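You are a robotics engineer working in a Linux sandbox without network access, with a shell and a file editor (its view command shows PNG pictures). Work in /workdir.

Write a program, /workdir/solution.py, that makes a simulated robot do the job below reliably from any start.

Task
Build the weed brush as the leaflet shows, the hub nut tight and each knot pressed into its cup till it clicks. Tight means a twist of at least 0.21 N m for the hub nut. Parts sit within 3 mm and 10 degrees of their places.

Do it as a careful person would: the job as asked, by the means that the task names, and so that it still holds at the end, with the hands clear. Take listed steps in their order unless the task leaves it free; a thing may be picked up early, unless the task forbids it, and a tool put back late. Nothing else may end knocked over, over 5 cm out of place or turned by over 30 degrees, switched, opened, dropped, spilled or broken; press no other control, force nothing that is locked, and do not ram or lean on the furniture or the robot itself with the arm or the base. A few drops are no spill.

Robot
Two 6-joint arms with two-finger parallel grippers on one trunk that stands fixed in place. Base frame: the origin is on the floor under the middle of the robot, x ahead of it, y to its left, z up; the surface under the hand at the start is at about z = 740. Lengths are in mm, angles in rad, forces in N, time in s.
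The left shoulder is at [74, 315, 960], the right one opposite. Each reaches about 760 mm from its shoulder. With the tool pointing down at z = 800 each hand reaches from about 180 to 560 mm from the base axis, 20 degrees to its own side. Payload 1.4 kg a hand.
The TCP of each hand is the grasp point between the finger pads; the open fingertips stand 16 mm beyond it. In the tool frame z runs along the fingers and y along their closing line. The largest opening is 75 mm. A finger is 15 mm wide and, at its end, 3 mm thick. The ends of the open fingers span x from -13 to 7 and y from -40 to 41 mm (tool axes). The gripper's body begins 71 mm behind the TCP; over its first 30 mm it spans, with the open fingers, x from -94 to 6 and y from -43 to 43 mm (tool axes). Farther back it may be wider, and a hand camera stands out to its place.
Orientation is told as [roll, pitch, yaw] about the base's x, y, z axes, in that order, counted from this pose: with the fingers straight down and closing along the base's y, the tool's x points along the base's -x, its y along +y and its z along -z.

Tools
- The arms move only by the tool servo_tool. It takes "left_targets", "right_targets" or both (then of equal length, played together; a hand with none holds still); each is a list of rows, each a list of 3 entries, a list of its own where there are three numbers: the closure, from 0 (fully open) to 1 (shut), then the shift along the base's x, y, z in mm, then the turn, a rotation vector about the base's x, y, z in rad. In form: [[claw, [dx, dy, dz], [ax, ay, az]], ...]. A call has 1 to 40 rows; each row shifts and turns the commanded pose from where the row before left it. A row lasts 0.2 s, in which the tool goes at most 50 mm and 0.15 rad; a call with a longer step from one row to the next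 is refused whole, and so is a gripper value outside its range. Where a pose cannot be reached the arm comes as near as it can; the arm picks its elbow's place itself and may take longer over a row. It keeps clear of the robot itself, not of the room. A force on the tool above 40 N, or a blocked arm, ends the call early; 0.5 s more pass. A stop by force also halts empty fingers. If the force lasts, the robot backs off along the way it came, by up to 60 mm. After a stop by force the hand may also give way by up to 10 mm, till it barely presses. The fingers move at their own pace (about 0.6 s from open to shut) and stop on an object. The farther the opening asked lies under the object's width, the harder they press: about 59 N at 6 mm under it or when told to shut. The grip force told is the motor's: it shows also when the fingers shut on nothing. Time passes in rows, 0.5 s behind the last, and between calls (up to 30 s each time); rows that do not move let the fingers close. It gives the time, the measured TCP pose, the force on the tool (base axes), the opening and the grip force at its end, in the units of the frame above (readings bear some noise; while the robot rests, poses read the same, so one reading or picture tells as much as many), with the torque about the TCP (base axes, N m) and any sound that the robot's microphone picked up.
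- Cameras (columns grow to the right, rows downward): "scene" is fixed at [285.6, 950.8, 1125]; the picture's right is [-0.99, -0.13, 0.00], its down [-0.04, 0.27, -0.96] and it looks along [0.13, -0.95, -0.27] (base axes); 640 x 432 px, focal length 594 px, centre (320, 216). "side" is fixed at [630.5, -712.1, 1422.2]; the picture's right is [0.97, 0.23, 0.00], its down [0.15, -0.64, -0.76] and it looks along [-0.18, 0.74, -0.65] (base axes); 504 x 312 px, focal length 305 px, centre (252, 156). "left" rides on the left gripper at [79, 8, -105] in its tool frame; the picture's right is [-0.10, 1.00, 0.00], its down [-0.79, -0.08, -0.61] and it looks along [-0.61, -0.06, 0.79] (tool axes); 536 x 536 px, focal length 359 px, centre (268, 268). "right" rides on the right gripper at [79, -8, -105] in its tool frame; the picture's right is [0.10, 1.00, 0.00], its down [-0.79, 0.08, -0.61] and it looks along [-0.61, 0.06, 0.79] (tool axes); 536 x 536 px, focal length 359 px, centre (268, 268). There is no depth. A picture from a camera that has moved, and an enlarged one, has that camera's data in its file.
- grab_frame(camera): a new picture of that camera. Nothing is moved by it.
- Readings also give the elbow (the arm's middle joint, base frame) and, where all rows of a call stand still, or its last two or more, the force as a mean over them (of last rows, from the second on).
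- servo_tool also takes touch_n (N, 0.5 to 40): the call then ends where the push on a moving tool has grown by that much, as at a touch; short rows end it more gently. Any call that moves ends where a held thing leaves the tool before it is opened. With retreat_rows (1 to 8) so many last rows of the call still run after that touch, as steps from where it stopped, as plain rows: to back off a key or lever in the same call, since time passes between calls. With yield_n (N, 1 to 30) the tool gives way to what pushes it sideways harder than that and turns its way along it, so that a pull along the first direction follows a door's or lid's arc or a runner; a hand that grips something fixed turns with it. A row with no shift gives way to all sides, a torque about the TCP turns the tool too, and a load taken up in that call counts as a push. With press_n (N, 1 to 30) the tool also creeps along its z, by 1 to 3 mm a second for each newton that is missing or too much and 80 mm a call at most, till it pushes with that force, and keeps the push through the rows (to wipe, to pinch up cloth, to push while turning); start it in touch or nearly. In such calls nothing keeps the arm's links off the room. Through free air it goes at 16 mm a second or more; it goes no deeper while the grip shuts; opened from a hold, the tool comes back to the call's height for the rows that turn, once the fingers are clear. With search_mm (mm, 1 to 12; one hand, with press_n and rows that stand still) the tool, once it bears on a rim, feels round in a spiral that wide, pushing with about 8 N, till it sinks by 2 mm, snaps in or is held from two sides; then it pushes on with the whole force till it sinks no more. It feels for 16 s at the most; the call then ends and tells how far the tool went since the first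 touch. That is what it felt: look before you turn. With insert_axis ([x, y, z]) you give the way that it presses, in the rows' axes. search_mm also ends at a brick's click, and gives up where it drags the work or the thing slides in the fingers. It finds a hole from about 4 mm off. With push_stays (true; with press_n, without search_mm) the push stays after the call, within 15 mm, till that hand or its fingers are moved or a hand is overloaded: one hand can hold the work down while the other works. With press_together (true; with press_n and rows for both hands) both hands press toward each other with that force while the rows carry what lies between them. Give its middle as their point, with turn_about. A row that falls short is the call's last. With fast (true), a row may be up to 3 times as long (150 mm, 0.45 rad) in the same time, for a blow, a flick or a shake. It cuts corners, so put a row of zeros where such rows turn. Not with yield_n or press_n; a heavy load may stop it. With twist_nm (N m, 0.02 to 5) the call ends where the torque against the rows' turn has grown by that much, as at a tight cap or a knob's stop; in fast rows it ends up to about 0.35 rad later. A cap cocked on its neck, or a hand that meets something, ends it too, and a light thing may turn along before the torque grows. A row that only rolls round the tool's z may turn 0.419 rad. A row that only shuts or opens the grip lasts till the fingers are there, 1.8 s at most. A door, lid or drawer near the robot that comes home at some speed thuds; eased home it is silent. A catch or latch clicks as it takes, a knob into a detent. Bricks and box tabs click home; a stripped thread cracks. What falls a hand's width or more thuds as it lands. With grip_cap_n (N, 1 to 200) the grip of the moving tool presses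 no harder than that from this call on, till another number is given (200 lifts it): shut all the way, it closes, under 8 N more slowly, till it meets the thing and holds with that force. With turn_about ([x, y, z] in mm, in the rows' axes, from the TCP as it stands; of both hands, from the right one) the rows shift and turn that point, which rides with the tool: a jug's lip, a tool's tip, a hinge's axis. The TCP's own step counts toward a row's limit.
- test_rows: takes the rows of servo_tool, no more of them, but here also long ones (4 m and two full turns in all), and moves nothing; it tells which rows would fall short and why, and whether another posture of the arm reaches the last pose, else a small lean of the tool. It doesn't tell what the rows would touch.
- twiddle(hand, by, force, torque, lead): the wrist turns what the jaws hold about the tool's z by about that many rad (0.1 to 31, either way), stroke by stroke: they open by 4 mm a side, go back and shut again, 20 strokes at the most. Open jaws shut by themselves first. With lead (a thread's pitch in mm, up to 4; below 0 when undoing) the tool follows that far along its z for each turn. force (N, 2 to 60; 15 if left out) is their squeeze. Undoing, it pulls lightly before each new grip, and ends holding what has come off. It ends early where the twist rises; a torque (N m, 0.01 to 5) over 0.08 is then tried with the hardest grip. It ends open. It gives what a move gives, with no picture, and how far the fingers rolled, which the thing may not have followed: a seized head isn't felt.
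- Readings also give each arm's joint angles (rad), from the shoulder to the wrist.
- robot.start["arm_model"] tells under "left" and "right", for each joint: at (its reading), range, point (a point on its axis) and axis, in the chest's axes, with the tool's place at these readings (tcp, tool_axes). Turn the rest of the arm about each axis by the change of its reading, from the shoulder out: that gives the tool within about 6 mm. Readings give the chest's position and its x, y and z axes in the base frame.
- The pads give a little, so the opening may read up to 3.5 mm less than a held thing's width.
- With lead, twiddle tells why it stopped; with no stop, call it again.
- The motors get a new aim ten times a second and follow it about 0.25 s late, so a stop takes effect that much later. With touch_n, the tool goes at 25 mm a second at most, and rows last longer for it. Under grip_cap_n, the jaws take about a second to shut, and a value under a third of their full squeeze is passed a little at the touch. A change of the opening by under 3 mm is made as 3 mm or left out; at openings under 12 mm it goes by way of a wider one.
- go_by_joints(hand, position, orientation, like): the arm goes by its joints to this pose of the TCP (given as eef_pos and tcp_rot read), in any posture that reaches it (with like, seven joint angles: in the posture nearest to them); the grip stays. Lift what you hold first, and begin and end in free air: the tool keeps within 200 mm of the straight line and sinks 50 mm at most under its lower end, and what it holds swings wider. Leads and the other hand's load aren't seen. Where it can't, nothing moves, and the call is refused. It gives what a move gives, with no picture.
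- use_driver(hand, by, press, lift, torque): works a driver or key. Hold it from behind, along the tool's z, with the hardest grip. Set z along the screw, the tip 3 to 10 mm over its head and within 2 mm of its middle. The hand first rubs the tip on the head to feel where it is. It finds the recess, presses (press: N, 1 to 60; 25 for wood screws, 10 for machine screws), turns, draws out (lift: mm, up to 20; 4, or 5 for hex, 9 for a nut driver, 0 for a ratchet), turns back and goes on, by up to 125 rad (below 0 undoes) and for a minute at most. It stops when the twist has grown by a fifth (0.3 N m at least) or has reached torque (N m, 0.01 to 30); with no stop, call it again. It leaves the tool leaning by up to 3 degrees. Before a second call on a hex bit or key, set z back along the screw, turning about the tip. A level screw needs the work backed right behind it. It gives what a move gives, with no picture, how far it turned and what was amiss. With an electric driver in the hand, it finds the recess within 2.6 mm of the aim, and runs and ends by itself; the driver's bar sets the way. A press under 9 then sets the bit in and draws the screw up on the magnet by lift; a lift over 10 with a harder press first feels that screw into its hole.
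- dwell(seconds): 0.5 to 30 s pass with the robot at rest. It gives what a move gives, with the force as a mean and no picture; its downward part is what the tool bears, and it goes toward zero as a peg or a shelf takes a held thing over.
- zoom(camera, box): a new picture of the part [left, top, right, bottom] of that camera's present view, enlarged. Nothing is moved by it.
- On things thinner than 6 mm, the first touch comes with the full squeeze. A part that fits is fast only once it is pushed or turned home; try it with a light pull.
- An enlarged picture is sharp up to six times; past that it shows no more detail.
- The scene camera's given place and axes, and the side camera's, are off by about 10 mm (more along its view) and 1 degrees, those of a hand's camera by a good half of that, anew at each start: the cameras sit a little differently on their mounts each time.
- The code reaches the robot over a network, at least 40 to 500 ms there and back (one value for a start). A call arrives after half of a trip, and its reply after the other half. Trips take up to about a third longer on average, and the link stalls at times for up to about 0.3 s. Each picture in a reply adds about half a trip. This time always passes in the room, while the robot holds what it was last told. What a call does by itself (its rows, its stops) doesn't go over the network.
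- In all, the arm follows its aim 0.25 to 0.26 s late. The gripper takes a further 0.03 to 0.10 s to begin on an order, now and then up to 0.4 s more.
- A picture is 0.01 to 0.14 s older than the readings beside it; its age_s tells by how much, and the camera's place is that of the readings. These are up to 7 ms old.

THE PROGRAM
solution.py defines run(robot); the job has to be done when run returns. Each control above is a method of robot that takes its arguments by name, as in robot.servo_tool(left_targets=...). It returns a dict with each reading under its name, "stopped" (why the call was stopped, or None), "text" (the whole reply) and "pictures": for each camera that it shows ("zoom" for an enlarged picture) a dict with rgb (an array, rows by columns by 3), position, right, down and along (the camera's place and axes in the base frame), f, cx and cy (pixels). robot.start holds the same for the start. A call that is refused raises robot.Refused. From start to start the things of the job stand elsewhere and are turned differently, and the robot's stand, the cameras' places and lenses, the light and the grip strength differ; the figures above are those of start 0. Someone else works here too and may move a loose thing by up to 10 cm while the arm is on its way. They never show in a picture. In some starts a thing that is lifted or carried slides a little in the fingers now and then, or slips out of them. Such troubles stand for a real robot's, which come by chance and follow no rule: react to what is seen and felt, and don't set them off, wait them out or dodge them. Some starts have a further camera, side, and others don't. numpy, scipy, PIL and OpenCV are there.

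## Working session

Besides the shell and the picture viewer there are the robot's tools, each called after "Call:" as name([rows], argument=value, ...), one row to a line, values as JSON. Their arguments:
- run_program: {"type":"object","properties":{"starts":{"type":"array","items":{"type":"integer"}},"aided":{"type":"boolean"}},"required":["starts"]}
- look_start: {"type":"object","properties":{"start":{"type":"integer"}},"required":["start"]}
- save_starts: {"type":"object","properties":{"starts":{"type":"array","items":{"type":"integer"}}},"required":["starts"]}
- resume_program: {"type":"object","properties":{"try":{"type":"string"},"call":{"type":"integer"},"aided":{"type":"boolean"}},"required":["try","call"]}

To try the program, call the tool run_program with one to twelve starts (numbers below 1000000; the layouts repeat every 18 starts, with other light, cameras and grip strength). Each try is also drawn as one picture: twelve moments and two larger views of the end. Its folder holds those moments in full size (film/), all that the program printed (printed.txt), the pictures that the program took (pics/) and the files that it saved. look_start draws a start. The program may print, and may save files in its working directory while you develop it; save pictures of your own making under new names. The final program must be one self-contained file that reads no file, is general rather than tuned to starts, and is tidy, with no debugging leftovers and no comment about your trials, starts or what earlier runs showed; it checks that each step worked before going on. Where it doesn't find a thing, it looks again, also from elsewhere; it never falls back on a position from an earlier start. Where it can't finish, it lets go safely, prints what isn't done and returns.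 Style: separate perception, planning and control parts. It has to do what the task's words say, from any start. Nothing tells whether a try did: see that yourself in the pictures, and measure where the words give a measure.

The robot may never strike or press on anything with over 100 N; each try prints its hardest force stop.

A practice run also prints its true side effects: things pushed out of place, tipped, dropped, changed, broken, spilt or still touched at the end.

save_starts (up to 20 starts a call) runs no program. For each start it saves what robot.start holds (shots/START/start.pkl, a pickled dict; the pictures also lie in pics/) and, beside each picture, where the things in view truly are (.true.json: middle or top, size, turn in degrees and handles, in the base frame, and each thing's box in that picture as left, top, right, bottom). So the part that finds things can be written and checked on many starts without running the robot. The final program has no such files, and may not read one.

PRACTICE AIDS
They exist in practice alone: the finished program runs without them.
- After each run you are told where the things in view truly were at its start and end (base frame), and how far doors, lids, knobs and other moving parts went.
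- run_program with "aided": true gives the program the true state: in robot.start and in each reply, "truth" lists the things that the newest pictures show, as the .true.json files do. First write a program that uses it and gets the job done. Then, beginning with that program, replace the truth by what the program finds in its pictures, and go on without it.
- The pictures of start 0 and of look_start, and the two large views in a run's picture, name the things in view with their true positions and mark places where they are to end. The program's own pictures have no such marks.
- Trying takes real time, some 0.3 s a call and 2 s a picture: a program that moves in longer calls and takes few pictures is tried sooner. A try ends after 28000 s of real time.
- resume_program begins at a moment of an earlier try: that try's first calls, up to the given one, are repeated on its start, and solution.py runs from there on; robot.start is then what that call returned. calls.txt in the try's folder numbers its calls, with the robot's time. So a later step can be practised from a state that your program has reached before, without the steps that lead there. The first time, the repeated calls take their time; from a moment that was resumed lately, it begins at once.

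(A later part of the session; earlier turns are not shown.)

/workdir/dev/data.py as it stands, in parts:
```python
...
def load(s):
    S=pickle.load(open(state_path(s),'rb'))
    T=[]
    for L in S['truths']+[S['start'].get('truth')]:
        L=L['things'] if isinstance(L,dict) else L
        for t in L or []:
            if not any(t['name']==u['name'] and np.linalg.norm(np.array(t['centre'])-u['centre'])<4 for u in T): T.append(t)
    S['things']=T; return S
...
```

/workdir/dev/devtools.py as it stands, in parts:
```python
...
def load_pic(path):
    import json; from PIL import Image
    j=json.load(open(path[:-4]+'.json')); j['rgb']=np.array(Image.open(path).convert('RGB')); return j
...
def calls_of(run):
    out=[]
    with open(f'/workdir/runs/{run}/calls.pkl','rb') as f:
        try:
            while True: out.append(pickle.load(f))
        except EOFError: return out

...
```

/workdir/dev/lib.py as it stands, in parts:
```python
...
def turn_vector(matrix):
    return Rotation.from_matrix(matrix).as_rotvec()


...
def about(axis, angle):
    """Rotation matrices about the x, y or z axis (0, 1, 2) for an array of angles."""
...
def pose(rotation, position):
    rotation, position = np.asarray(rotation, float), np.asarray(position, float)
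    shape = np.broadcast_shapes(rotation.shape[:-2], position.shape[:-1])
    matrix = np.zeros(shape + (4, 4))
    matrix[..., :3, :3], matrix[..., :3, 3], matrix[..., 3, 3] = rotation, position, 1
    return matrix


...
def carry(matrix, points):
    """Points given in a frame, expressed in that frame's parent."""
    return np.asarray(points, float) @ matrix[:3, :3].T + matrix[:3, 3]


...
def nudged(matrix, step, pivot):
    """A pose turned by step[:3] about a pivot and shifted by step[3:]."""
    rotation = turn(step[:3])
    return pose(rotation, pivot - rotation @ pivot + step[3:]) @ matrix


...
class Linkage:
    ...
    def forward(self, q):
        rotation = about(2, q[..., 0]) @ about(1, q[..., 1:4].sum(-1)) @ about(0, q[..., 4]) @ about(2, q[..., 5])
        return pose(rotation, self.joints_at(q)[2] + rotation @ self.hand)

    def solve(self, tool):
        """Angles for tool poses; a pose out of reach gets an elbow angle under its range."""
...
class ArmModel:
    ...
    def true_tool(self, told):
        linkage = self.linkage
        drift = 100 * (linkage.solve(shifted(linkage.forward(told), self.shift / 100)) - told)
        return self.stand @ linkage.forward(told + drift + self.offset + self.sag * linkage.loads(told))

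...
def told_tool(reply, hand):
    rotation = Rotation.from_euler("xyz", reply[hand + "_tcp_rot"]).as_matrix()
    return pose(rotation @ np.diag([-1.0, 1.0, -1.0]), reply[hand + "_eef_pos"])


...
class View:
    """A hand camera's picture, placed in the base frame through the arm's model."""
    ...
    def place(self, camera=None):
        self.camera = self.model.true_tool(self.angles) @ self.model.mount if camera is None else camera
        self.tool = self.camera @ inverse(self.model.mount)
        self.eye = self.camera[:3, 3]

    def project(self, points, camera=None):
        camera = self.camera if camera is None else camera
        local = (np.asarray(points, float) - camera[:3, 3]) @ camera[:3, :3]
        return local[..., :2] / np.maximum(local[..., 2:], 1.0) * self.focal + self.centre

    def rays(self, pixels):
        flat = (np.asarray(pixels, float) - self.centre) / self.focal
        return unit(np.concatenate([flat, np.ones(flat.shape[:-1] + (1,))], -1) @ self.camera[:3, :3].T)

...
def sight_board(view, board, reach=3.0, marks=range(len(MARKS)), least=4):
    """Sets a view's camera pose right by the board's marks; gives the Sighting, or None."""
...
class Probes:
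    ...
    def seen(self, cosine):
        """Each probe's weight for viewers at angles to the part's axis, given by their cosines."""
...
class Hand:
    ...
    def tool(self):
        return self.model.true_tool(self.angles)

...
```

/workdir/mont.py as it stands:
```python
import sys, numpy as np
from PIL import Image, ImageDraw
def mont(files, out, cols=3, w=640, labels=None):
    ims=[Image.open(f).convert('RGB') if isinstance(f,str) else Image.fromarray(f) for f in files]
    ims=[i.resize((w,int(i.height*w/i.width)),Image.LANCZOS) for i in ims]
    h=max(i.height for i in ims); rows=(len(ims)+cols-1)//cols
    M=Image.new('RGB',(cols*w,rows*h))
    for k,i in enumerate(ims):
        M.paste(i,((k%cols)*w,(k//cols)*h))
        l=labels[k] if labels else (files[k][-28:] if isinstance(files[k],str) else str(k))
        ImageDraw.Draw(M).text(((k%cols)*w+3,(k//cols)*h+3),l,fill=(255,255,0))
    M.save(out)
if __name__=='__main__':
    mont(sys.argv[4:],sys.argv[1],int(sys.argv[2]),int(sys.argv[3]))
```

View /workdir/tmp/a.png

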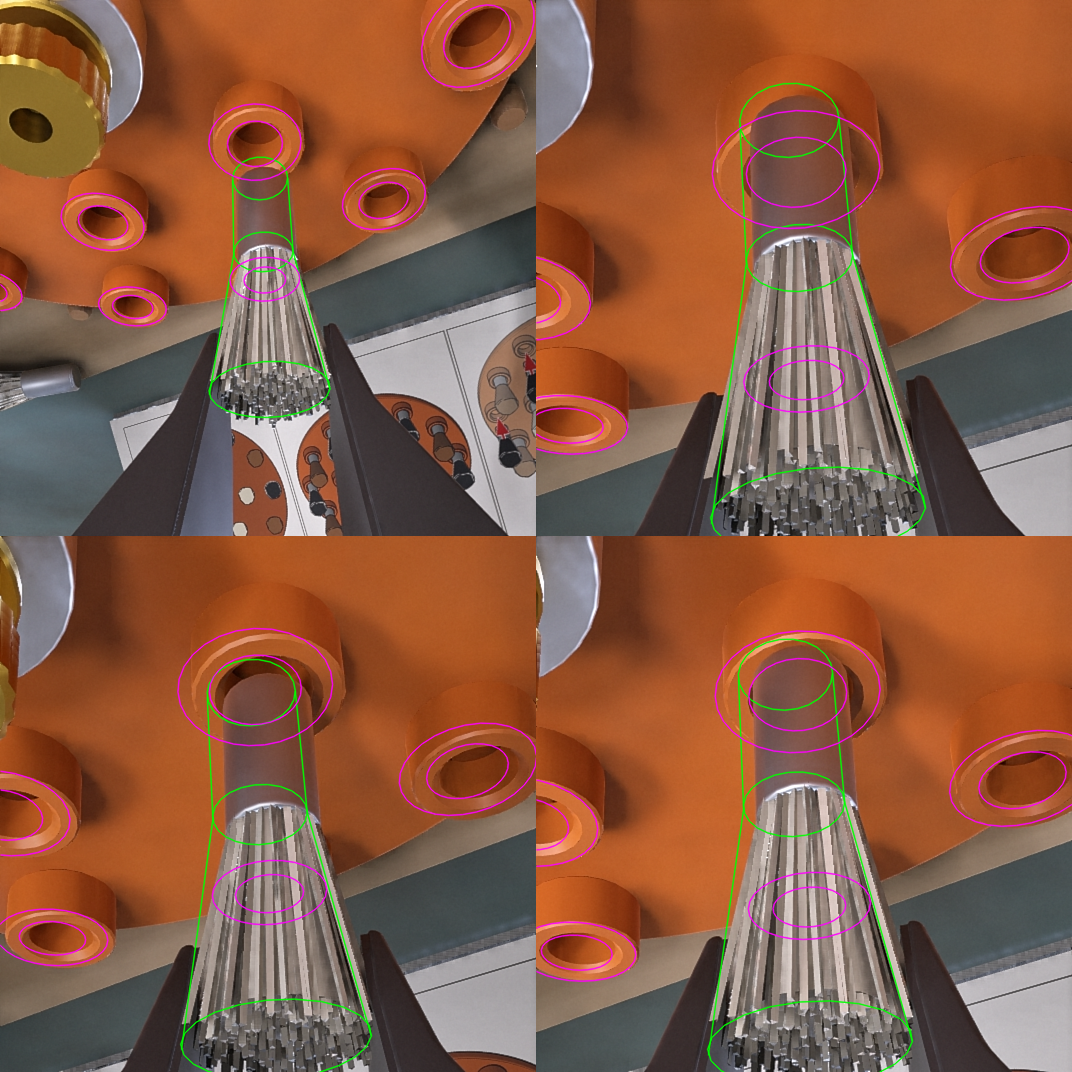

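```bash
cd /workdir
cat > tmp/close.py <<'E'
import sys; sys.path.insert(0,'/workdir/dev')
from data import *
def views_of(run,job):
    Z=[c for c in calls_of(run) if c[1] in('zoom','grab_frame')]
    F=sorted(f for f in glob.glob(f'/workdir/runs/{run}/pics/*.png') if not os.path.basename(f).startswith('000'))
    F.sort(key=lambda f:int(os.path.basename(f).split('_')[0]))
    assert len(F)==len(Z),(len(F),len(Z))
    w={'left':75,'right':75}; op={}
    for c in calls_of(run):
        for h in HANDS: w[h]=c[3].get(h+'_grip_width',w[h])
        op[c[0]]=dict(w)
    for c,f in zip(Z,F):
        h=c[2]['camera']; yield c[0],View(load_pic(f),job.models[h],op[c[0]][h])
if __name__=='__main__':
  for s in (36,39,46):
    run=f'024_start{s}'; job=pickle.load(open(f'/workdir/runs/{run}/job_77.pkl','rb')); B=job.bench.board; out=[]
    for n,v in views_of(run,job):
        if n>300: break
        cam=v.camera.copy(); S=sight_board(v,B,reach=5,least=2)
        if S is None: continue
        P=carry(B,MARKS[S.marks]); c=P.mean(0); r=v.rays(S.pixels)
        v.place(cam); r=v.rays(S.pixels); seen=v.eye+r*((P[:,2]-v.eye[2])/r[:,2])[:,None]; d=seen-P
        sc=np.sqrt(((seen-seen.mean(0))**2).sum()/((P-c)**2).sum())
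        print(s,n,v.model.hand[0],'marks',len(P),'cups',(S.marks<18).sum(),'z',round(v.tool[2,3]),'q',(v.angles/DEG).round(0),'err',d.mean(0)[:2].round(1),'dz(scale)',round((sc-1)*(v.eye[2]-c[2]),1))
        v.rgb=None; out.append((n,S))
    pickle.dump((job,out),open(f'tmp/sight{s}.pkl','wb'))
E
./py tmp/close.py
```

```text
36 3 l marks 20 cups 17 z 1034 q [-37.  27.  56.  81.   0.  -0.] err [-0.5  0. ] dz(scale) -0.2
36 5 l marks 22 cups 17 z 1023 q [-32.  28.  59.  76.  -0.   0.] err [0.4 1.1] dz(scale) -0.1
36 7 l marks 19 cups 16 z 973 q [-42.  34.  62.  68. -11.  50.] err [-0.1  0.3] dz(scale) -0.8
36 9 l marks 16 cups 15 z 938 q [-48.  21.  96.  42. -20.  96.] err [0.2 0.5] dz(scale) -0.5
36 11 l marks 18 cups 16 z 942 q [-23.  21.  90.  45.  15.  40.] err [ 0.4 -0.1] dz(scale) 0.6
36 13 l marks 18 cups 13 z 920 q [-31.  17. 101.  30.   0.  -0.] err [ 0.6 -1. ] dz(scale) 0.3
36 15 l marks 15 cups 15 z 929 q [-36.  26.  84.  45. -12. -45.] err [-0.  -0.3] dz(scale) 0.3
36 17 l marks 15 cups 14 z 959 q [-17.  24.  86.  50.  14. -95.] err [0.1 0.9] dz(scale) 1.2
36 19 l marks 14 cups 13 z 904 q [-30.  50.  50.  62.   1. -15.] err [-0.1 -1. ] dz(scale) 0.5
36 22 r marks 20 cups 18 z 1035 q [36. 27. 58. 81. -1.  0.] err [-0.4  0.5] dz(scale) -0.2
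36 24 r marks 19 cups 16 z 1025 q [38. 33. 50. 78. -0. -0.] err [-0.6  0.1] dz(scale) -0.2
36 26 r marks 18 cups 16 z 974 q [ 49.  39.  56.  70.  12. -50.] err [ 0.2 -0.1] dz(scale) -0.2
36 28 r marks 15 cups 14 z 942 q [ 54.  25.  91.  43.  20. -95.] err [ 0.3 -0.2] dz(scale) 0.4
36 30 r marks 15 cups 15 z 942 q [ 31.  25.  84.  46. -15. -40.] err [ 0.6 -0.8] dz(scale) -0.3
36 32 r marks 19 cups 16 z 921 q [38. 21. 96. 31. -0.  0.] err [0.  0.3] dz(scale) 0.2
36 34 r marks 15 cups 15 z 930 q [43. 30. 79. 46. 12. 45.] err [-0.1 -0.2] dz(scale) 0.0
36 36 r marks 15 cups 14 z 955 q [ 24.  29.  80.  51. -15.  95.] err [ 0.4 -0.8] dz(scale) 0.4
36 38 r marks 16 cups 15 z 900 q [37. 56. 39. 67. -0. 15.] err [-0.4  0.6] dz(scale) 0.3
36 45 l marks 5 cups 5 z 916 q [-38.  38.  70.  80.  -1.  -1.] err [-0.4 -0.1] dz(scale) -0.4
36 47 l marks 11 cups 11 z 918 q [-25.  47.  53.  79.  -1.  -1.] err [0.3 0.3] dz(scale) -0.5
36 49 l marks 3 cups 0 z 916 q [-6. 43. 60. 79. -1. -1.] err [-0.1 -0.4] dz(scale) 2.8
36 57 l marks 7 cups 7 z 911 q [-22.  54.  40.  69.  -1.  -1.] err [-0.2 -0.3] dz(scale) 0.6
36 60 r marks 2 cups 0 z 907 q [-2. 33. 82. 79. -1.  2.] err [-0.8  2.2] dz(scale) 1.2
36 64 r marks 4 cups 4 z 913 q [45. 42. 63. 80. -2.  2.] err [-0.8  0.4] dz(scale) -0.5
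36 66 r marks 12 cups 12 z 914 q [32. 50. 48. 79. -1.  2.] err [ 1.3 -0.6] dz(scale) -0.1
36 68 r marks 5 cups 0 z 912 q [14. 47. 55. 81. -1.  2.] err [-0.3 -0.3] dz(scale) 1.1
36 70 r marks 3 cups 0 z 911 q [-6. 44. 60. 78. -1.  2.] err [-0.7  0.5] dz(scale) 1.4
36 76 r marks 6 cups 6 z 901 q [27. 56. 39. 66. -1.  2.] err [-0.5  0.8] dz(scale) 0.4
36 88 l marks 7 cups 7 z 823 q [-32.  57.  54.  52.  -0.   1.] err [ 0.8 -1.4] dz(scale) 0.8
36 111 r marks 7 cups 7 z 834 q [36. 54. 60. 40. -2.  3.] err [0.4 1.8] dz(scale) 0.9
36 194 l marks 14 cups 14 z 918 q [-32.  52.  42.  72.  -1.  -2.] err [-1.1  0.5] dz(scale) 0.5
36 196 l marks 2 cups 0 z 863 q [  6.   3. 130.  21.  -1.   1.] err [ 2.8 -0.9] dz(scale) 3.5
36 204 l marks 4 cups 4 z 843 q [-27.  52.  62.  40.  -1.  -1.] err [-1.7 -2.5] dz(scale) 0.9
36 215 l marks 4 cups 4 z 822 q [-28.  50.  72.  26.  -4.  -1.] err [-0.7 -2.2] dz(scale) 1.8
36 224 l marks 3 cups 3 z 816 q [-28.  37. 102.  -0.  -5.   1.] err [0.5 2.4] dz(scale) -1.0
36 232 l marks 5 cups 5 z 812 q [-28.  38. 102.  -2.  -6.   4.] err [1.4 0.9] dz(scale) 1.1
36 241 l marks 5 cups 5 z 816 q [-28.  39.  96.   4.  -6.   5.] err [1.6 0.6] dz(scale) 1.2
36 260 l marks 4 cups 4 z 849 q [-32.  54.  57.  37.  -0.   0.] err [-0.5 -1.2] dz(scale) 0.2
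36 269 l marks 4 cups 4 z 818 q [-32.  40.  93.   7.  -2.  -0.] err [0.5 0.6] dz(scale) 0.4
36 279 r marks 5 cups 0 z 863 q [ 13.   0. 134.  15.   0.   5.] err [0.8 1.2] dz(scale) 1.4
36 286 r marks 4 cups 4 z 850 q [31. 56. 54. 39. -1.  4.] err [-0.8  1.1] dz(scale) 1.1
36 298 r marks 4 cups 4 z 824 q [31. 51. 73. 15. -3.  3.] err [ 1.6 -0.6] dz(scale) 2.0
39 3 l marks 22 cups 16 z 1039 q [-37.  27.  58.  81.   0.  -0.] err [-0.2 -0.3] dz(scale) 0.2
39 5 l marks 26 cups 18 z 1036 q [-32.  24.  63.  78.  -0.   0.] err [0.8 1.3] dz(scale) 0.1
39 7 l marks 21 cups 15 z 984 q [-44.  22.  81.  62. -12.  50.] err [-0.   0.2] dz(scale) -0.4
39 9 l marks 20 cups 15 z 947 q [-50.  12. 109.  38. -20.  95.] err [-0.2  0.1] dz(scale) -0.3
39 11 l marks 21 cups 16 z 953 q [-23.  11. 102.  42.  15.  40.] err [0.7 0.7] dz(scale) 0.8
39 13 l marks 24 cups 18 z 930 q [-32.   8. 112.  28.   0.   0.] err [-0.9  0.2] dz(scale) -0.6
39 15 l marks 19 cups 16 z 940 q [-37.  16.  98.  41. -12. -45.] err [-0.4 -0.5] dz(scale) 0.1
39 17 l marks 16 cups 15 z 968 q [-16.  14. 100.  46.  15. -95.] err [0.7 0.2] dz(scale) 0.6
39 19 l marks 17 cups 15 z 909 q [-30.  41.  64.  59.   0. -15.] err [ 0.2 -0.9] dz(scale) 0.4
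39 22 r marks 21 cups 18 z 1034 q [37. 27. 58. 80.  0. -0.] err [-0.6  0.1] dz(scale) -0.1
39 24 r marks 22 cups 18 z 1027 q [39. 34. 49. 79. -0.  0.] err [-0.7  0.4] dz(scale) -0.0
39 26 r marks 17 cups 15 z 976 q [ 50.  40.  54.  71.  12. -50.] err [ 0.3 -0.2] dz(scale) -0.1
39 28 r marks 17 cups 15 z 945 q [ 55.  26.  90.  44.  20. -95.] err [0.2 0. ] dz(scale) 0.1
39 30 r marks 18 cups 16 z 944 q [ 32.  25.  84.  46. -14. -40.] err [ 0.6 -0.4] dz(scale) 0.5
39 32 r marks 20 cups 16 z 924 q [39. 21. 95. 32. -0.  0.] err [0.  0.7] dz(scale) 0.2
39 34 r marks 20 cups 17 z 932 q [44. 30. 79. 46. 12. 45.] err [-0.3  0.1] dz(scale) 0.2
39 36 r marks 17 cups 16 z 958 q [ 25.  29.  80.  52. -15.  95.] err [-0.  -0.6] dz(scale) -0.4
39 38 r marks 17 cups 14 z 899 q [37. 57. 38. 68. -1. 15.] err [0.1 1.1] dz(scale) 0.6
39 41 l marks 2 cups 0 z 899 q [14. 37. 78. 82.  1. -0.] err [-0.9 -2.5] dz(scale) 0.8
39 45 l marks 4 cups 4 z 903 q [-37.  39.  72.  79.   1.   2.] err [-1.1 -0.4] dz(scale) -0.9
39 47 l marks 13 cups 12 z 904 q [-24.  48.  53.  79.   1.   1.] err [1.  0.6] dz(scale) -0.1
39 49 l marks 6 cups 1 z 903 q [-5. 45. 61. 79.  1.  1.] err [-0.  -0.1] dz(scale) 0.6
39 51 l marks 2 cups 0 z 902 q [13. 43. 63. 75.  0. -0.] err [-0.2  0.1] dz(scale) 0.9
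39 57 l marks 7 cups 7 z 894 q [-21.  58.  38.  70.   1.   1.] err [-0.6 -0.2] dz(scale) -0.4
39 60 r marks 2 cups 0 z 903 q [-2. 37. 77. 82. -2. -2.] err [-1.8  2. ] dz(scale) 0.4
39 62 r marks 2 cups 1 z 903 q [25. 37. 77. 79. -2. -3.] err [-1.6  0.6] dz(scale) -0.7
39 64 r marks 4 cups 4 z 908 q [45. 41. 65. 77. -2. -3.] err [-0.3  0.3] dz(scale) -0.4
39 66 r marks 13 cups 12 z 909 q [31. 46. 55. 73. -2. -2.] err [ 1.1 -0.8] dz(scale) -0.1
39 68 r marks 6 cups 0 z 910 q [14. 44. 60. 77. -2. -3.] err [-0.4 -0.3] dz(scale) 0.6
39 70 r marks 3 cups 0 z 908 q [-6. 43. 61. 76. -2. -2.] err [-0.4  0. ] dz(scale) 0.9
39 76 r marks 7 cups 7 z 903 q [27. 53. 45. 61. -2. -2.] err [-0.3  0.1] dz(scale) -0.4
39 88 l marks 8 cups 7 z 825 q [-30.  56.  57.  50.  -0.  -3.] err [ 0.5 -0.2] dz(scale) 0.3
39 101 r marks 2 cups 0 z 848 q [ 29.   4. 135.  29.  28.  24.] err [0.3 0.5] dz(scale) -0.3
39 110 r marks 8 cups 7 z 832 q [36. 57. 55. 43. -1.  1.] err [0.8 0.6] dz(scale) 0.4
39 117 r marks 6 cups 5 z 814 q [36. 56. 62. 36. -0. -0.] err [2.8 0.4] dz(scale) 0.7
39 125 r marks 6 cups 5 z 817 q [36. 55. 64. 34. -1. -1.] err [3.1 0.3] dz(scale) 0.4
39 132 r marks 6 cups 5 z 813 q [36. 55. 64. 33. -2. -2.] err [3.3 0.6] dz(scale) 0.5
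39 139 r marks 7 cups 6 z 811 q [36. 52. 71. 26. -1. -1.] err [1.7 1.5] dz(scale) 0.2
39 147 r marks 7 cups 7 z 811 q [36. 46. 84. 14. -1. -3.] err [2.8 0.1] dz(scale) 0.0
39 156 r marks 6 cups 6 z 807 q [36. 44. 88. 13. -2. -4.] err [3.5 0.6] dz(scale) 0.4
39 183 l marks 2 cups 0 z 889 q [15. 41. 73. 80.  0. 35.] err [-0.4 -1.7] dz(scale) -0.1
39 185 l marks 4 cups 1 z 887 q [-9. 39. 77. 80.  0. 36.] err [-0.3  0.3] dz(scale) -1.0
39 187 l marks 5 cups 5 z 888 q [-32.  42.  71.  80.   1.  37.] err [0.4 0.7] dz(scale) -1.0
39 189 l marks 14 cups 12 z 888 q [-20.  51.  53.  77.   1.  36.] err [2.6 1.9] dz(scale) -0.3
39 191 l marks 5 cups 0 z 890 q [-3. 51. 52. 81.  0. 35.] err [0.2 1.3] dz(scale) 0.5
39 199 l marks 4 cups 4 z 884 q [-18.  53.  51.  58.   1.  36.] err [1.  1.7] dz(scale) -1.0
39 204 r marks 5 cups 0 z 890 q [ 9. 42. 71. 80. -2. 32.] err [-1.1  1.1] dz(scale) 0.2
39 206 r marks 6 cups 6 z 890 q [31. 47. 60. 80. -2. 32.] err [0.7 1.2] dz(scale) -0.6
39 208 r marks 7 cups 5 z 896 q [20. 52. 48. 75. -2. 33.] err [1.8 0.6] dz(scale) 1.1
39 210 r marks 5 cups 0 z 896 q [ 3. 47. 57. 74. -1. 33.] err [0.7 0.7] dz(scale) 0.8
39 218 r marks 2 cups 2 z 891 q [18. 53. 49. 54. -2. 32.] err [1.  1.4] dz(scale) -0.3
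46 3 l marks 25 cups 18 z 1037 q [-36.  27.  58.  81.   0.   0.] err [-1.  -0.3] dz(scale) -0.2
46 5 l marks 27 cups 18 z 1031 q [-29.  32.  51.  79.  -0.  -0.] err [0.8 1.9] dz(scale) -0.1
46 7 l marks 23 cups 16 z 974 q [-39.  37.  60.  69. -12.  50.] err [-0.   0.2] dz(scale) -0.4
46 9 l marks 18 cups 15 z 948 q [-45.  24.  93.  44. -20.  95.] err [-0.2  0.4] dz(scale) -0.6
46 11 l marks 21 cups 16 z 950 q [-21.  23.  86.  46.  15.  40.] err [1.  0.4] dz(scale) 1.0
46 13 l marks 23 cups 17 z 926 q [-29.  19.  99.  30.  -0.  -0.] err [-0.5 -0.4] dz(scale) -0.3
46 15 l marks 18 cups 16 z 937 q [-33.  28.  81.  46. -12. -45.] err [-0.3 -0. ] dz(scale) 0.0
46 17 l marks 19 cups 15 z 964 q [-14.  26.  84.  50.  15. -95.] err [0.5 0.5] dz(scale) 0.3
46 19 l marks 17 cups 14 z 907 q [-27.  53.  44.  65.   1. -15.] err [-0.  -1.4] dz(scale) 0.7
46 22 r marks 22 cups 17 z 1035 q [36. 27. 57. 81. -0.  0.] err [-0.8  0.5] dz(scale) -0.5
46 24 r marks 21 cups 18 z 1009 q [35. 31. 57. 67.  0. -0.] err [ 0.5 -1.7] dz(scale) -0.2
46 26 r marks 20 cups 15 z 969 q [ 45.  40.  57.  61.  12. -50.] err [-0.1 -0. ] dz(scale) -0.1
46 28 r marks 19 cups 15 z 936 q [ 49.  38.  72.  50.  20. -95.] err [0.3 0.2] dz(scale) 0.3
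46 30 r marks 21 cups 16 z 943 q [ 28.  37.  65.  53. -15. -40.] err [ 0.5 -0.6] dz(scale) 0.9
46 32 r marks 19 cups 16 z 918 q [35. 32. 79. 37. -0.  0.] err [-0.   0.8] dz(scale) 0.5
46 34 r marks 17 cups 15 z 931 q [39. 43. 57. 55. 12. 45.] err [-0.2  0.2] dz(scale) 0.3
46 36 r marks 16 cups 15 z 953 q [ 22.  42.  58.  59. -15.  95.] err [ 0.  -0.4] dz(scale) -0.3
46 38 r marks 19 cups 15 z 896 q [34. 52. 49. 51. -0. 15.] err [-0.2  1. ] dz(scale) 0.4
46 45 l marks 5 cups 5 z 910 q [-32.  43.  62.  80.  -0.  -0.] err [-0.9 -0.8] dz(scale) -0.9
46 47 l marks 13 cups 12 z 906 q [-22.  48.  53.  73.  -1.  -2.] err [0.8 0.7] dz(scale) -0.0
46 49 l marks 5 cups 1 z 908 q [-5. 45. 58. 73. -1. -1.] err [-0.   0.4] dz(scale) 0.3
46 55 l marks 3 cups 0 z 899 q [-6. 52. 48. 61. -0. -1.] err [-0.1 -0.4] dz(scale) 1.1
46 57 l marks 8 cups 8 z 894 q [-19.  56.  42.  60.  -0.  -1.] err [-0.4 -0.6] dz(scale) -0.3
46 60 r marks 2 cups 0 z 907 q [-2. 37. 75. 77. -1.  2.] err [-2.5  2. ] dz(scale) -0.6
46 62 r marks 3 cups 1 z 906 q [21. 41. 68. 79. -1.  3.] err [-2.4  0.9] dz(scale) -1.3
46 64 r marks 6 cups 6 z 911 q [41. 43. 61. 75. -1.  3.] err [-0.9  0.6] dz(scale) -0.6
46 66 r marks 15 cups 14 z 910 q [29. 52. 44. 74. -1.  3.] err [ 0.6 -1. ] dz(scale) -0.4
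46 68 r marks 8 cups 0 z 909 q [13. 51. 48. 78. -1.  3.] err [ 0.4 -0.4] dz(scale) 0.6
46 70 r marks 4 cups 0 z 909 q [-6. 50. 49. 78. -1.  2.] err [0.1 0.5] dz(scale) 1.1
46 74 r marks 3 cups 0 z 899 q [12. 51. 50. 58. -1.  3.] err [0.1 1.2] dz(scale) 0.2
46 76 r marks 8 cups 8 z 899 q [25. 51. 51. 49. -1.  3.] err [-0.7  0.7] dz(scale) -0.5
46 88 l marks 7 cups 7 z 821 q [-29.  62.  47.  48.  -2.  -5.] err [ 0.9 -1.3] dz(scale) 0.5
46 111 r marks 9 cups 8 z 830 q [33. 54. 64. 26. -1.  4.] err [1.  1.1] dz(scale) 0.5
46 227 l marks 2 cups 1 z 902 q [-29.  54.  43.  64.  -0.  -1.] err [2.3 0.8] dz(scale) -0.1
46 251 l marks 2 cups 1 z 856 q [-10.   6. 136.   1.  -1.  -2.] err [ 2.  -0.9] dz(scale) -1.9
46 275 l marks 2 cups 0 z 894 q [14. 46. 61. 81. -1. 33.] err [-2.  -2.8] dz(scale) -0.0
46 277 l marks 3 cups 0 z 892 q [-7. 40. 72. 76. -1. 34.] err [-1.3 -1.8] dz(scale) 0.9
46 281 l marks 3 cups 1 z 892 q [-18.  52.  49.  73.  -0.  34.] err [ 0.9 -0. ] dz(scale) 5.6
46 283 l marks 5 cups 0 z 893 q [-2. 54. 45. 77. -1. 34.] err [-0.2  0.4] dz(scale) 0.4
46 291 l marks 2 cups 2 z 878 q [-17.  55.  49.  51.  -1.  34.] err [-0.2 -3.8] dz(scale) -3.9
46 296 r marks 6 cups 0 z 894 q [ 8. 48. 59. 82. -1. 38.] err [-1.6  1.1] dz(scale) -0.0
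46 300 r marks 3 cups 0 z 895 q [19. 51. 49. 67. -1. 38.] err [ 1. -1.] dz(scale) 0.4
```

```bash
cd /workdir && cat > tmp/back.py <<'E'
import sys; sys.path.insert(0,'/workdir/dev')
from data import *
import copy
for s in (36,39,46):
    job,out=pickle.load(open(f'tmp/sight{s}.pkl','rb')); C=calls_of(f'024_start{s}')
    hist={h:[] for h in HANDS}
    for c in C:
        if 'left_eef_pos' in c[3]:
            for h in HANDS: hist[h].append((c[0],job.models[h].linkage.solve(told_tool(c[3],h))))
    def state(h,n,w=0.3*DEG):
        b=np.zeros(6); prev=None
        for k,q in hist[h]:
            if k>n: break
            if prev is not None: b=np.clip(b+(q-prev)/w,-1,1)
            prev=q
        return b
    S=[(x,state(x.view.model.hand,n)) for n,x in out if n<=112]
    board=job.bench.board; models=job.models; mounts={h:m.mount.copy() for h,m in models.items()}
    spread = np.r_[np.array([1.0, 1.5, 1.0, 3.0, 2.5, 2.5]) * DEG, np.array([0.01, 0.5, 0.5, 1.0, 0.7, 0.01]) * DEG,[0.3 * DEG] * 3, [0.3] * 3, [2.0] * 3, [0.4 * DEG, 1.5 * DEG],[.2*DEG]*6]
    home = np.array([0, 20, 90, 70, 0, 0]) * DEG; middle, heading = board[:3,3], np.arctan2(board[1, 0], board[0, 0]); W={}
    def adopt(x):
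        for hand, values in zip(HANDS, x[7:].reshape(2, -1) * spread):
            model = models[hand]; model.offset, model.sag = values[:6], values[6:12]
            model.mount = nudged(mounts[hand], values[12:18], GRIP_POINT)
            model.stand = nudged(np.eye(4), np.r_[values[21:23], np.zeros(4)], model.linkage.base)
            astray = model.stand @ model.linkage.forward(home + model.offset) - model.linkage.forward(home)
            model.shift = values[18:21] - astray[:3, 3]; W[hand]=values[23:]*use
        change = x[:3] * [100,100,10*DEG]
        return pose(about(2, heading + change[2]), middle + [change[0], change[1], 0])
    def misfit(x):
        M=MARKS.copy(); M[18:]+=np.c_[np.full(18,x[3]),np.sign(M[18:,1])*x[4],np.full(18,x[5])]*holes
        marks=carry(adopt(x),M); parts=[x]
        for g,b in S:
            m=g.view.model; cam=m.true_tool(g.view.angles-b*W[m.hand])@m.mount
            a=g.weights@(g.view.project(marks[g.marks],cam)-g.pixels).ravel(); parts.append(a/(1+a@a/(4*len(a)))**.3)
        return np.concatenate(parts)
    for use,holes in((0,0),(1,0),(1,1)):
        r=least_squares(misfit,np.zeros(7+2*len(spread)),max_nfev=20); adopt(r.x)
        print(s,use,holes,'cost',round(2*r.cost),'n',len(r.fun),'W',[(W[h]/DEG).round(2) for h in HANDS],'holes',r.x[3:6].round(1))
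    for h in HANDS: m=models[h]; print('   ',h,'off',(m.offset/DEG).round(1),'sag',(m.sag/DEG).round(2),'shift',m.shift.round(1),'stand',(turn_vector(m.stand[:3,:3])/DEG).round(2))
E
./py tmp/back.py
```

```text
36 0 0 cost 385 n 827 W [array([-0.,  0., -0., -0.,  0.,  0.]), array([0., 0., 0., 0., 0., 0.])] holes [ 0.  0. -0.]
36 1 0 cost 350 n 827 W [array([ 0.08,  0.04,  0.01,  0.02, -0.01, -0.01]), array([ 0.1 ,  0.04,  0.  ,  0.01,  0.03, -0.01])] holes [0. 0. 0.]
36 1 1 cost 283 n 827 W [array([ 0.09,  0.03,  0.02,  0.02, -0.01,  0.01]), array([0.1 , 0.03, 0.02, 0.02, 0.03, 0.01])] holes [ 0.6 -0.2  0.7]
    left off [ 0.4  0.8 -0.   1.4  1.9  0.8] sag [-0.    0.52  0.25  0.4   0.08 -0.  ] shift [ 5.8  2.3 -3.4] stand [ 0.38 -1.25  0.  ]
    right off [ 0.2  1.  -1.   1.6  0.9 -2.4] sag [0.   0.47 0.16 0.62 0.28 0.  ] shift [ 2.1  3.6 -6.2] stand [ 0.07 -1.25  0.  ]
39 0 0 cost 194 n 953 W [array([-0., -0., -0., -0., -0.,  0.]), array([0., 0., 0., 0., 0., 0.])] holes [-0.  0. -0.]
39 1 0 cost 153 n 953 W [array([ 0.1 ,  0.  , -0.02, -0.02,  0.01,  0.01]), array([ 0.09, -0.01, -0.02,  0.01, -0.01,  0.02])] holes [-0.  0. -0.]
39 1 1 cost 109 n 953 W [array([ 0.1 , -0.  , -0.01, -0.01,  0.02,  0.  ]), array([ 0.09, -0.01, -0.01,  0.01, -0.01,  0.02])] holes [-0.2 -0.   0.8]
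    left off [-0.3  0.7  0.4 -4.  -0.5 -0.1] sag [ 0.    0.36  0.18  0.37  0.15 -0.  ] shift [-14.5  -0.3   3.6] stand [ 0.04 -0.76  0.  ]
    right off [ 0.3  0.8 -0.2 -0.5  1.5  2.2] sag [ 0.    0.4   0.02  0.64  0.3  -0.  ] shift [-3.2  0.9 -0.9] stand [-0.06 -0.9   0.  ]
46 0 0 cost 209 n 993 W [array([-0., -0.,  0., -0., -0.,  0.]), array([0., 0., 0., 0., 0., 0.])] holes [-0.  0. -0.]
46 1 0 cost 137 n 993 W [array([ 0.11,  0.02,  0.01, -0.01,  0.01,  0.  ]), array([ 0.11,  0.01, -0.01,  0.01,  0.  , -0.01])] holes [ 0.  0. -0.]
46 1 1 cost 96 n 993 W [array([ 0.11,  0.01,  0.01, -0.01,  0.01,  0.  ]), array([ 0.11,  0.01, -0.01,  0.01,  0.01, -0.01])] holes [-0.3 -0.   0.7]
    left off [ 0.1  0.8 -0.1 -2.   0.8  1.5] sag [ 0.    0.46  0.04  0.23  0.15 -0.  ] shift [-9.1  0.1  0.4] stand [ 0.15 -0.86  0.  ]
    right off [ 0.   0.7 -0.2  1.1  0.5 -3.3] sag [-0.    0.25  0.19  0.48  0.21  0.  ] shift [ 4.   4.4 -0.6] stand [-0.12 -0.61  0.  ]
```

```bash
cd /workdir && grep -hE "short|would meet" runs/024_start*/out.txt | cut -c1-520 | awk 'NR%4==1' | head -8; grep -h "stopped in" runs/024_start*/out.txt | sed -e 's/.*stopped in row [0-9]*//' | cut -c1-260 | sed -e 's/[0-9.]\+/N/g' | sort | uniq -c
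```

```text
    #85 t=182.5  l[1] p=[211.7, 55.3, 781.0] F=[3.7, -0.6, 4.9] Mz=-0.06 w=53.9   ["left hand out of reach, approached as far as the arm can: row 1 (row 1: the arm would meet the robot's body; short by 9.0 mm and 0.017 rad)"]
    #162 t=312.2  l[1] p=[210.9, 56.4, 775.0] F=[4.4, 1.1, 5.6] Mz=-0.14 w=56.1   ["left hand out of reach, approached as far as the arm can: row 1 (row 1: the arm would meet the robot's body; short by 4.0 mm and 0.0 rad)"]
      1  (left hand): it sank and bears again, or is held from two sides; the commanded pose is now the measured one ['the left tool went since the first touch: [-N, -N, -N]', 'heard: snap']
      1  (left hand): it sank and bears again, or is held from two sides; the commanded pose is now the measured one ['the left tool went since the first touch: [N, -N, -N]', 'stops so far: N, the hardest at N N']
      1  (left hand): it sank and bears again, or is held from two sides; the commanded pose is now the measured one ['the left tool went since the first touch: [N, N, -N]', 'stops so far: N, the hardest at N N']
      1  (left hand): the arm was blocked; the commanded pose is now the measured one ['the left tool went since the first touch: [-N, -N, N]', 'stops so far: N, the hardest at N N']
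      4  (left hand): the force on the tool passed its limit at N N (the readings are from after the stop); the commanded pose is now the measured one ['go_on', 'persist', 'fit_knot', 'enter', 'clicks', 'press', 'play']
      4  (left hand): the force on the tool passed its limit at N N (the readings are from after the stop); the commanded pose is now the measured one ['stops so far: N, the hardest at N N']
      4  (left hand): the force on the tool passed its limit at N N (the readings are from after the stop); the commanded pose is now the measured oneN
      3  (left hand): the torque grew by the amount asked; the commanded pose is now the measured one 
      1  (right hand): it sank and bears again, or is held from two sides; the commanded pose is now the measured one ['the right tool went since the first touch: [-N, -N, -N]']
      1  (right hand): it sank and bears again, or is held from two sides; the commanded pose is now the measured one ['the right tool went since the first touch: [N, N, -N]']
      1  (right hand): the arm was blocked; the commanded pose is now the measured one ['the right tool went since the first touch: [N, N, N]', 'stops so far: N']
      1  (right hand): the force on the tool passed its limit at N N (the readings are from after the stop); the commanded pose is now the measured one ['go_on', 'persist', 'fit_knot', 'enter', 'clicks', 'press', 'play']
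      1  (right hand): the force on the tool passed its limit at N N (the readings are from after the stop); the commanded pose is now the measured one ['stops so far: N, the hardest at N N']
      1  (right hand): the force on the tool passed its limit at N N (the readings are from after the stop); the commanded pose is now the measured oneN
```

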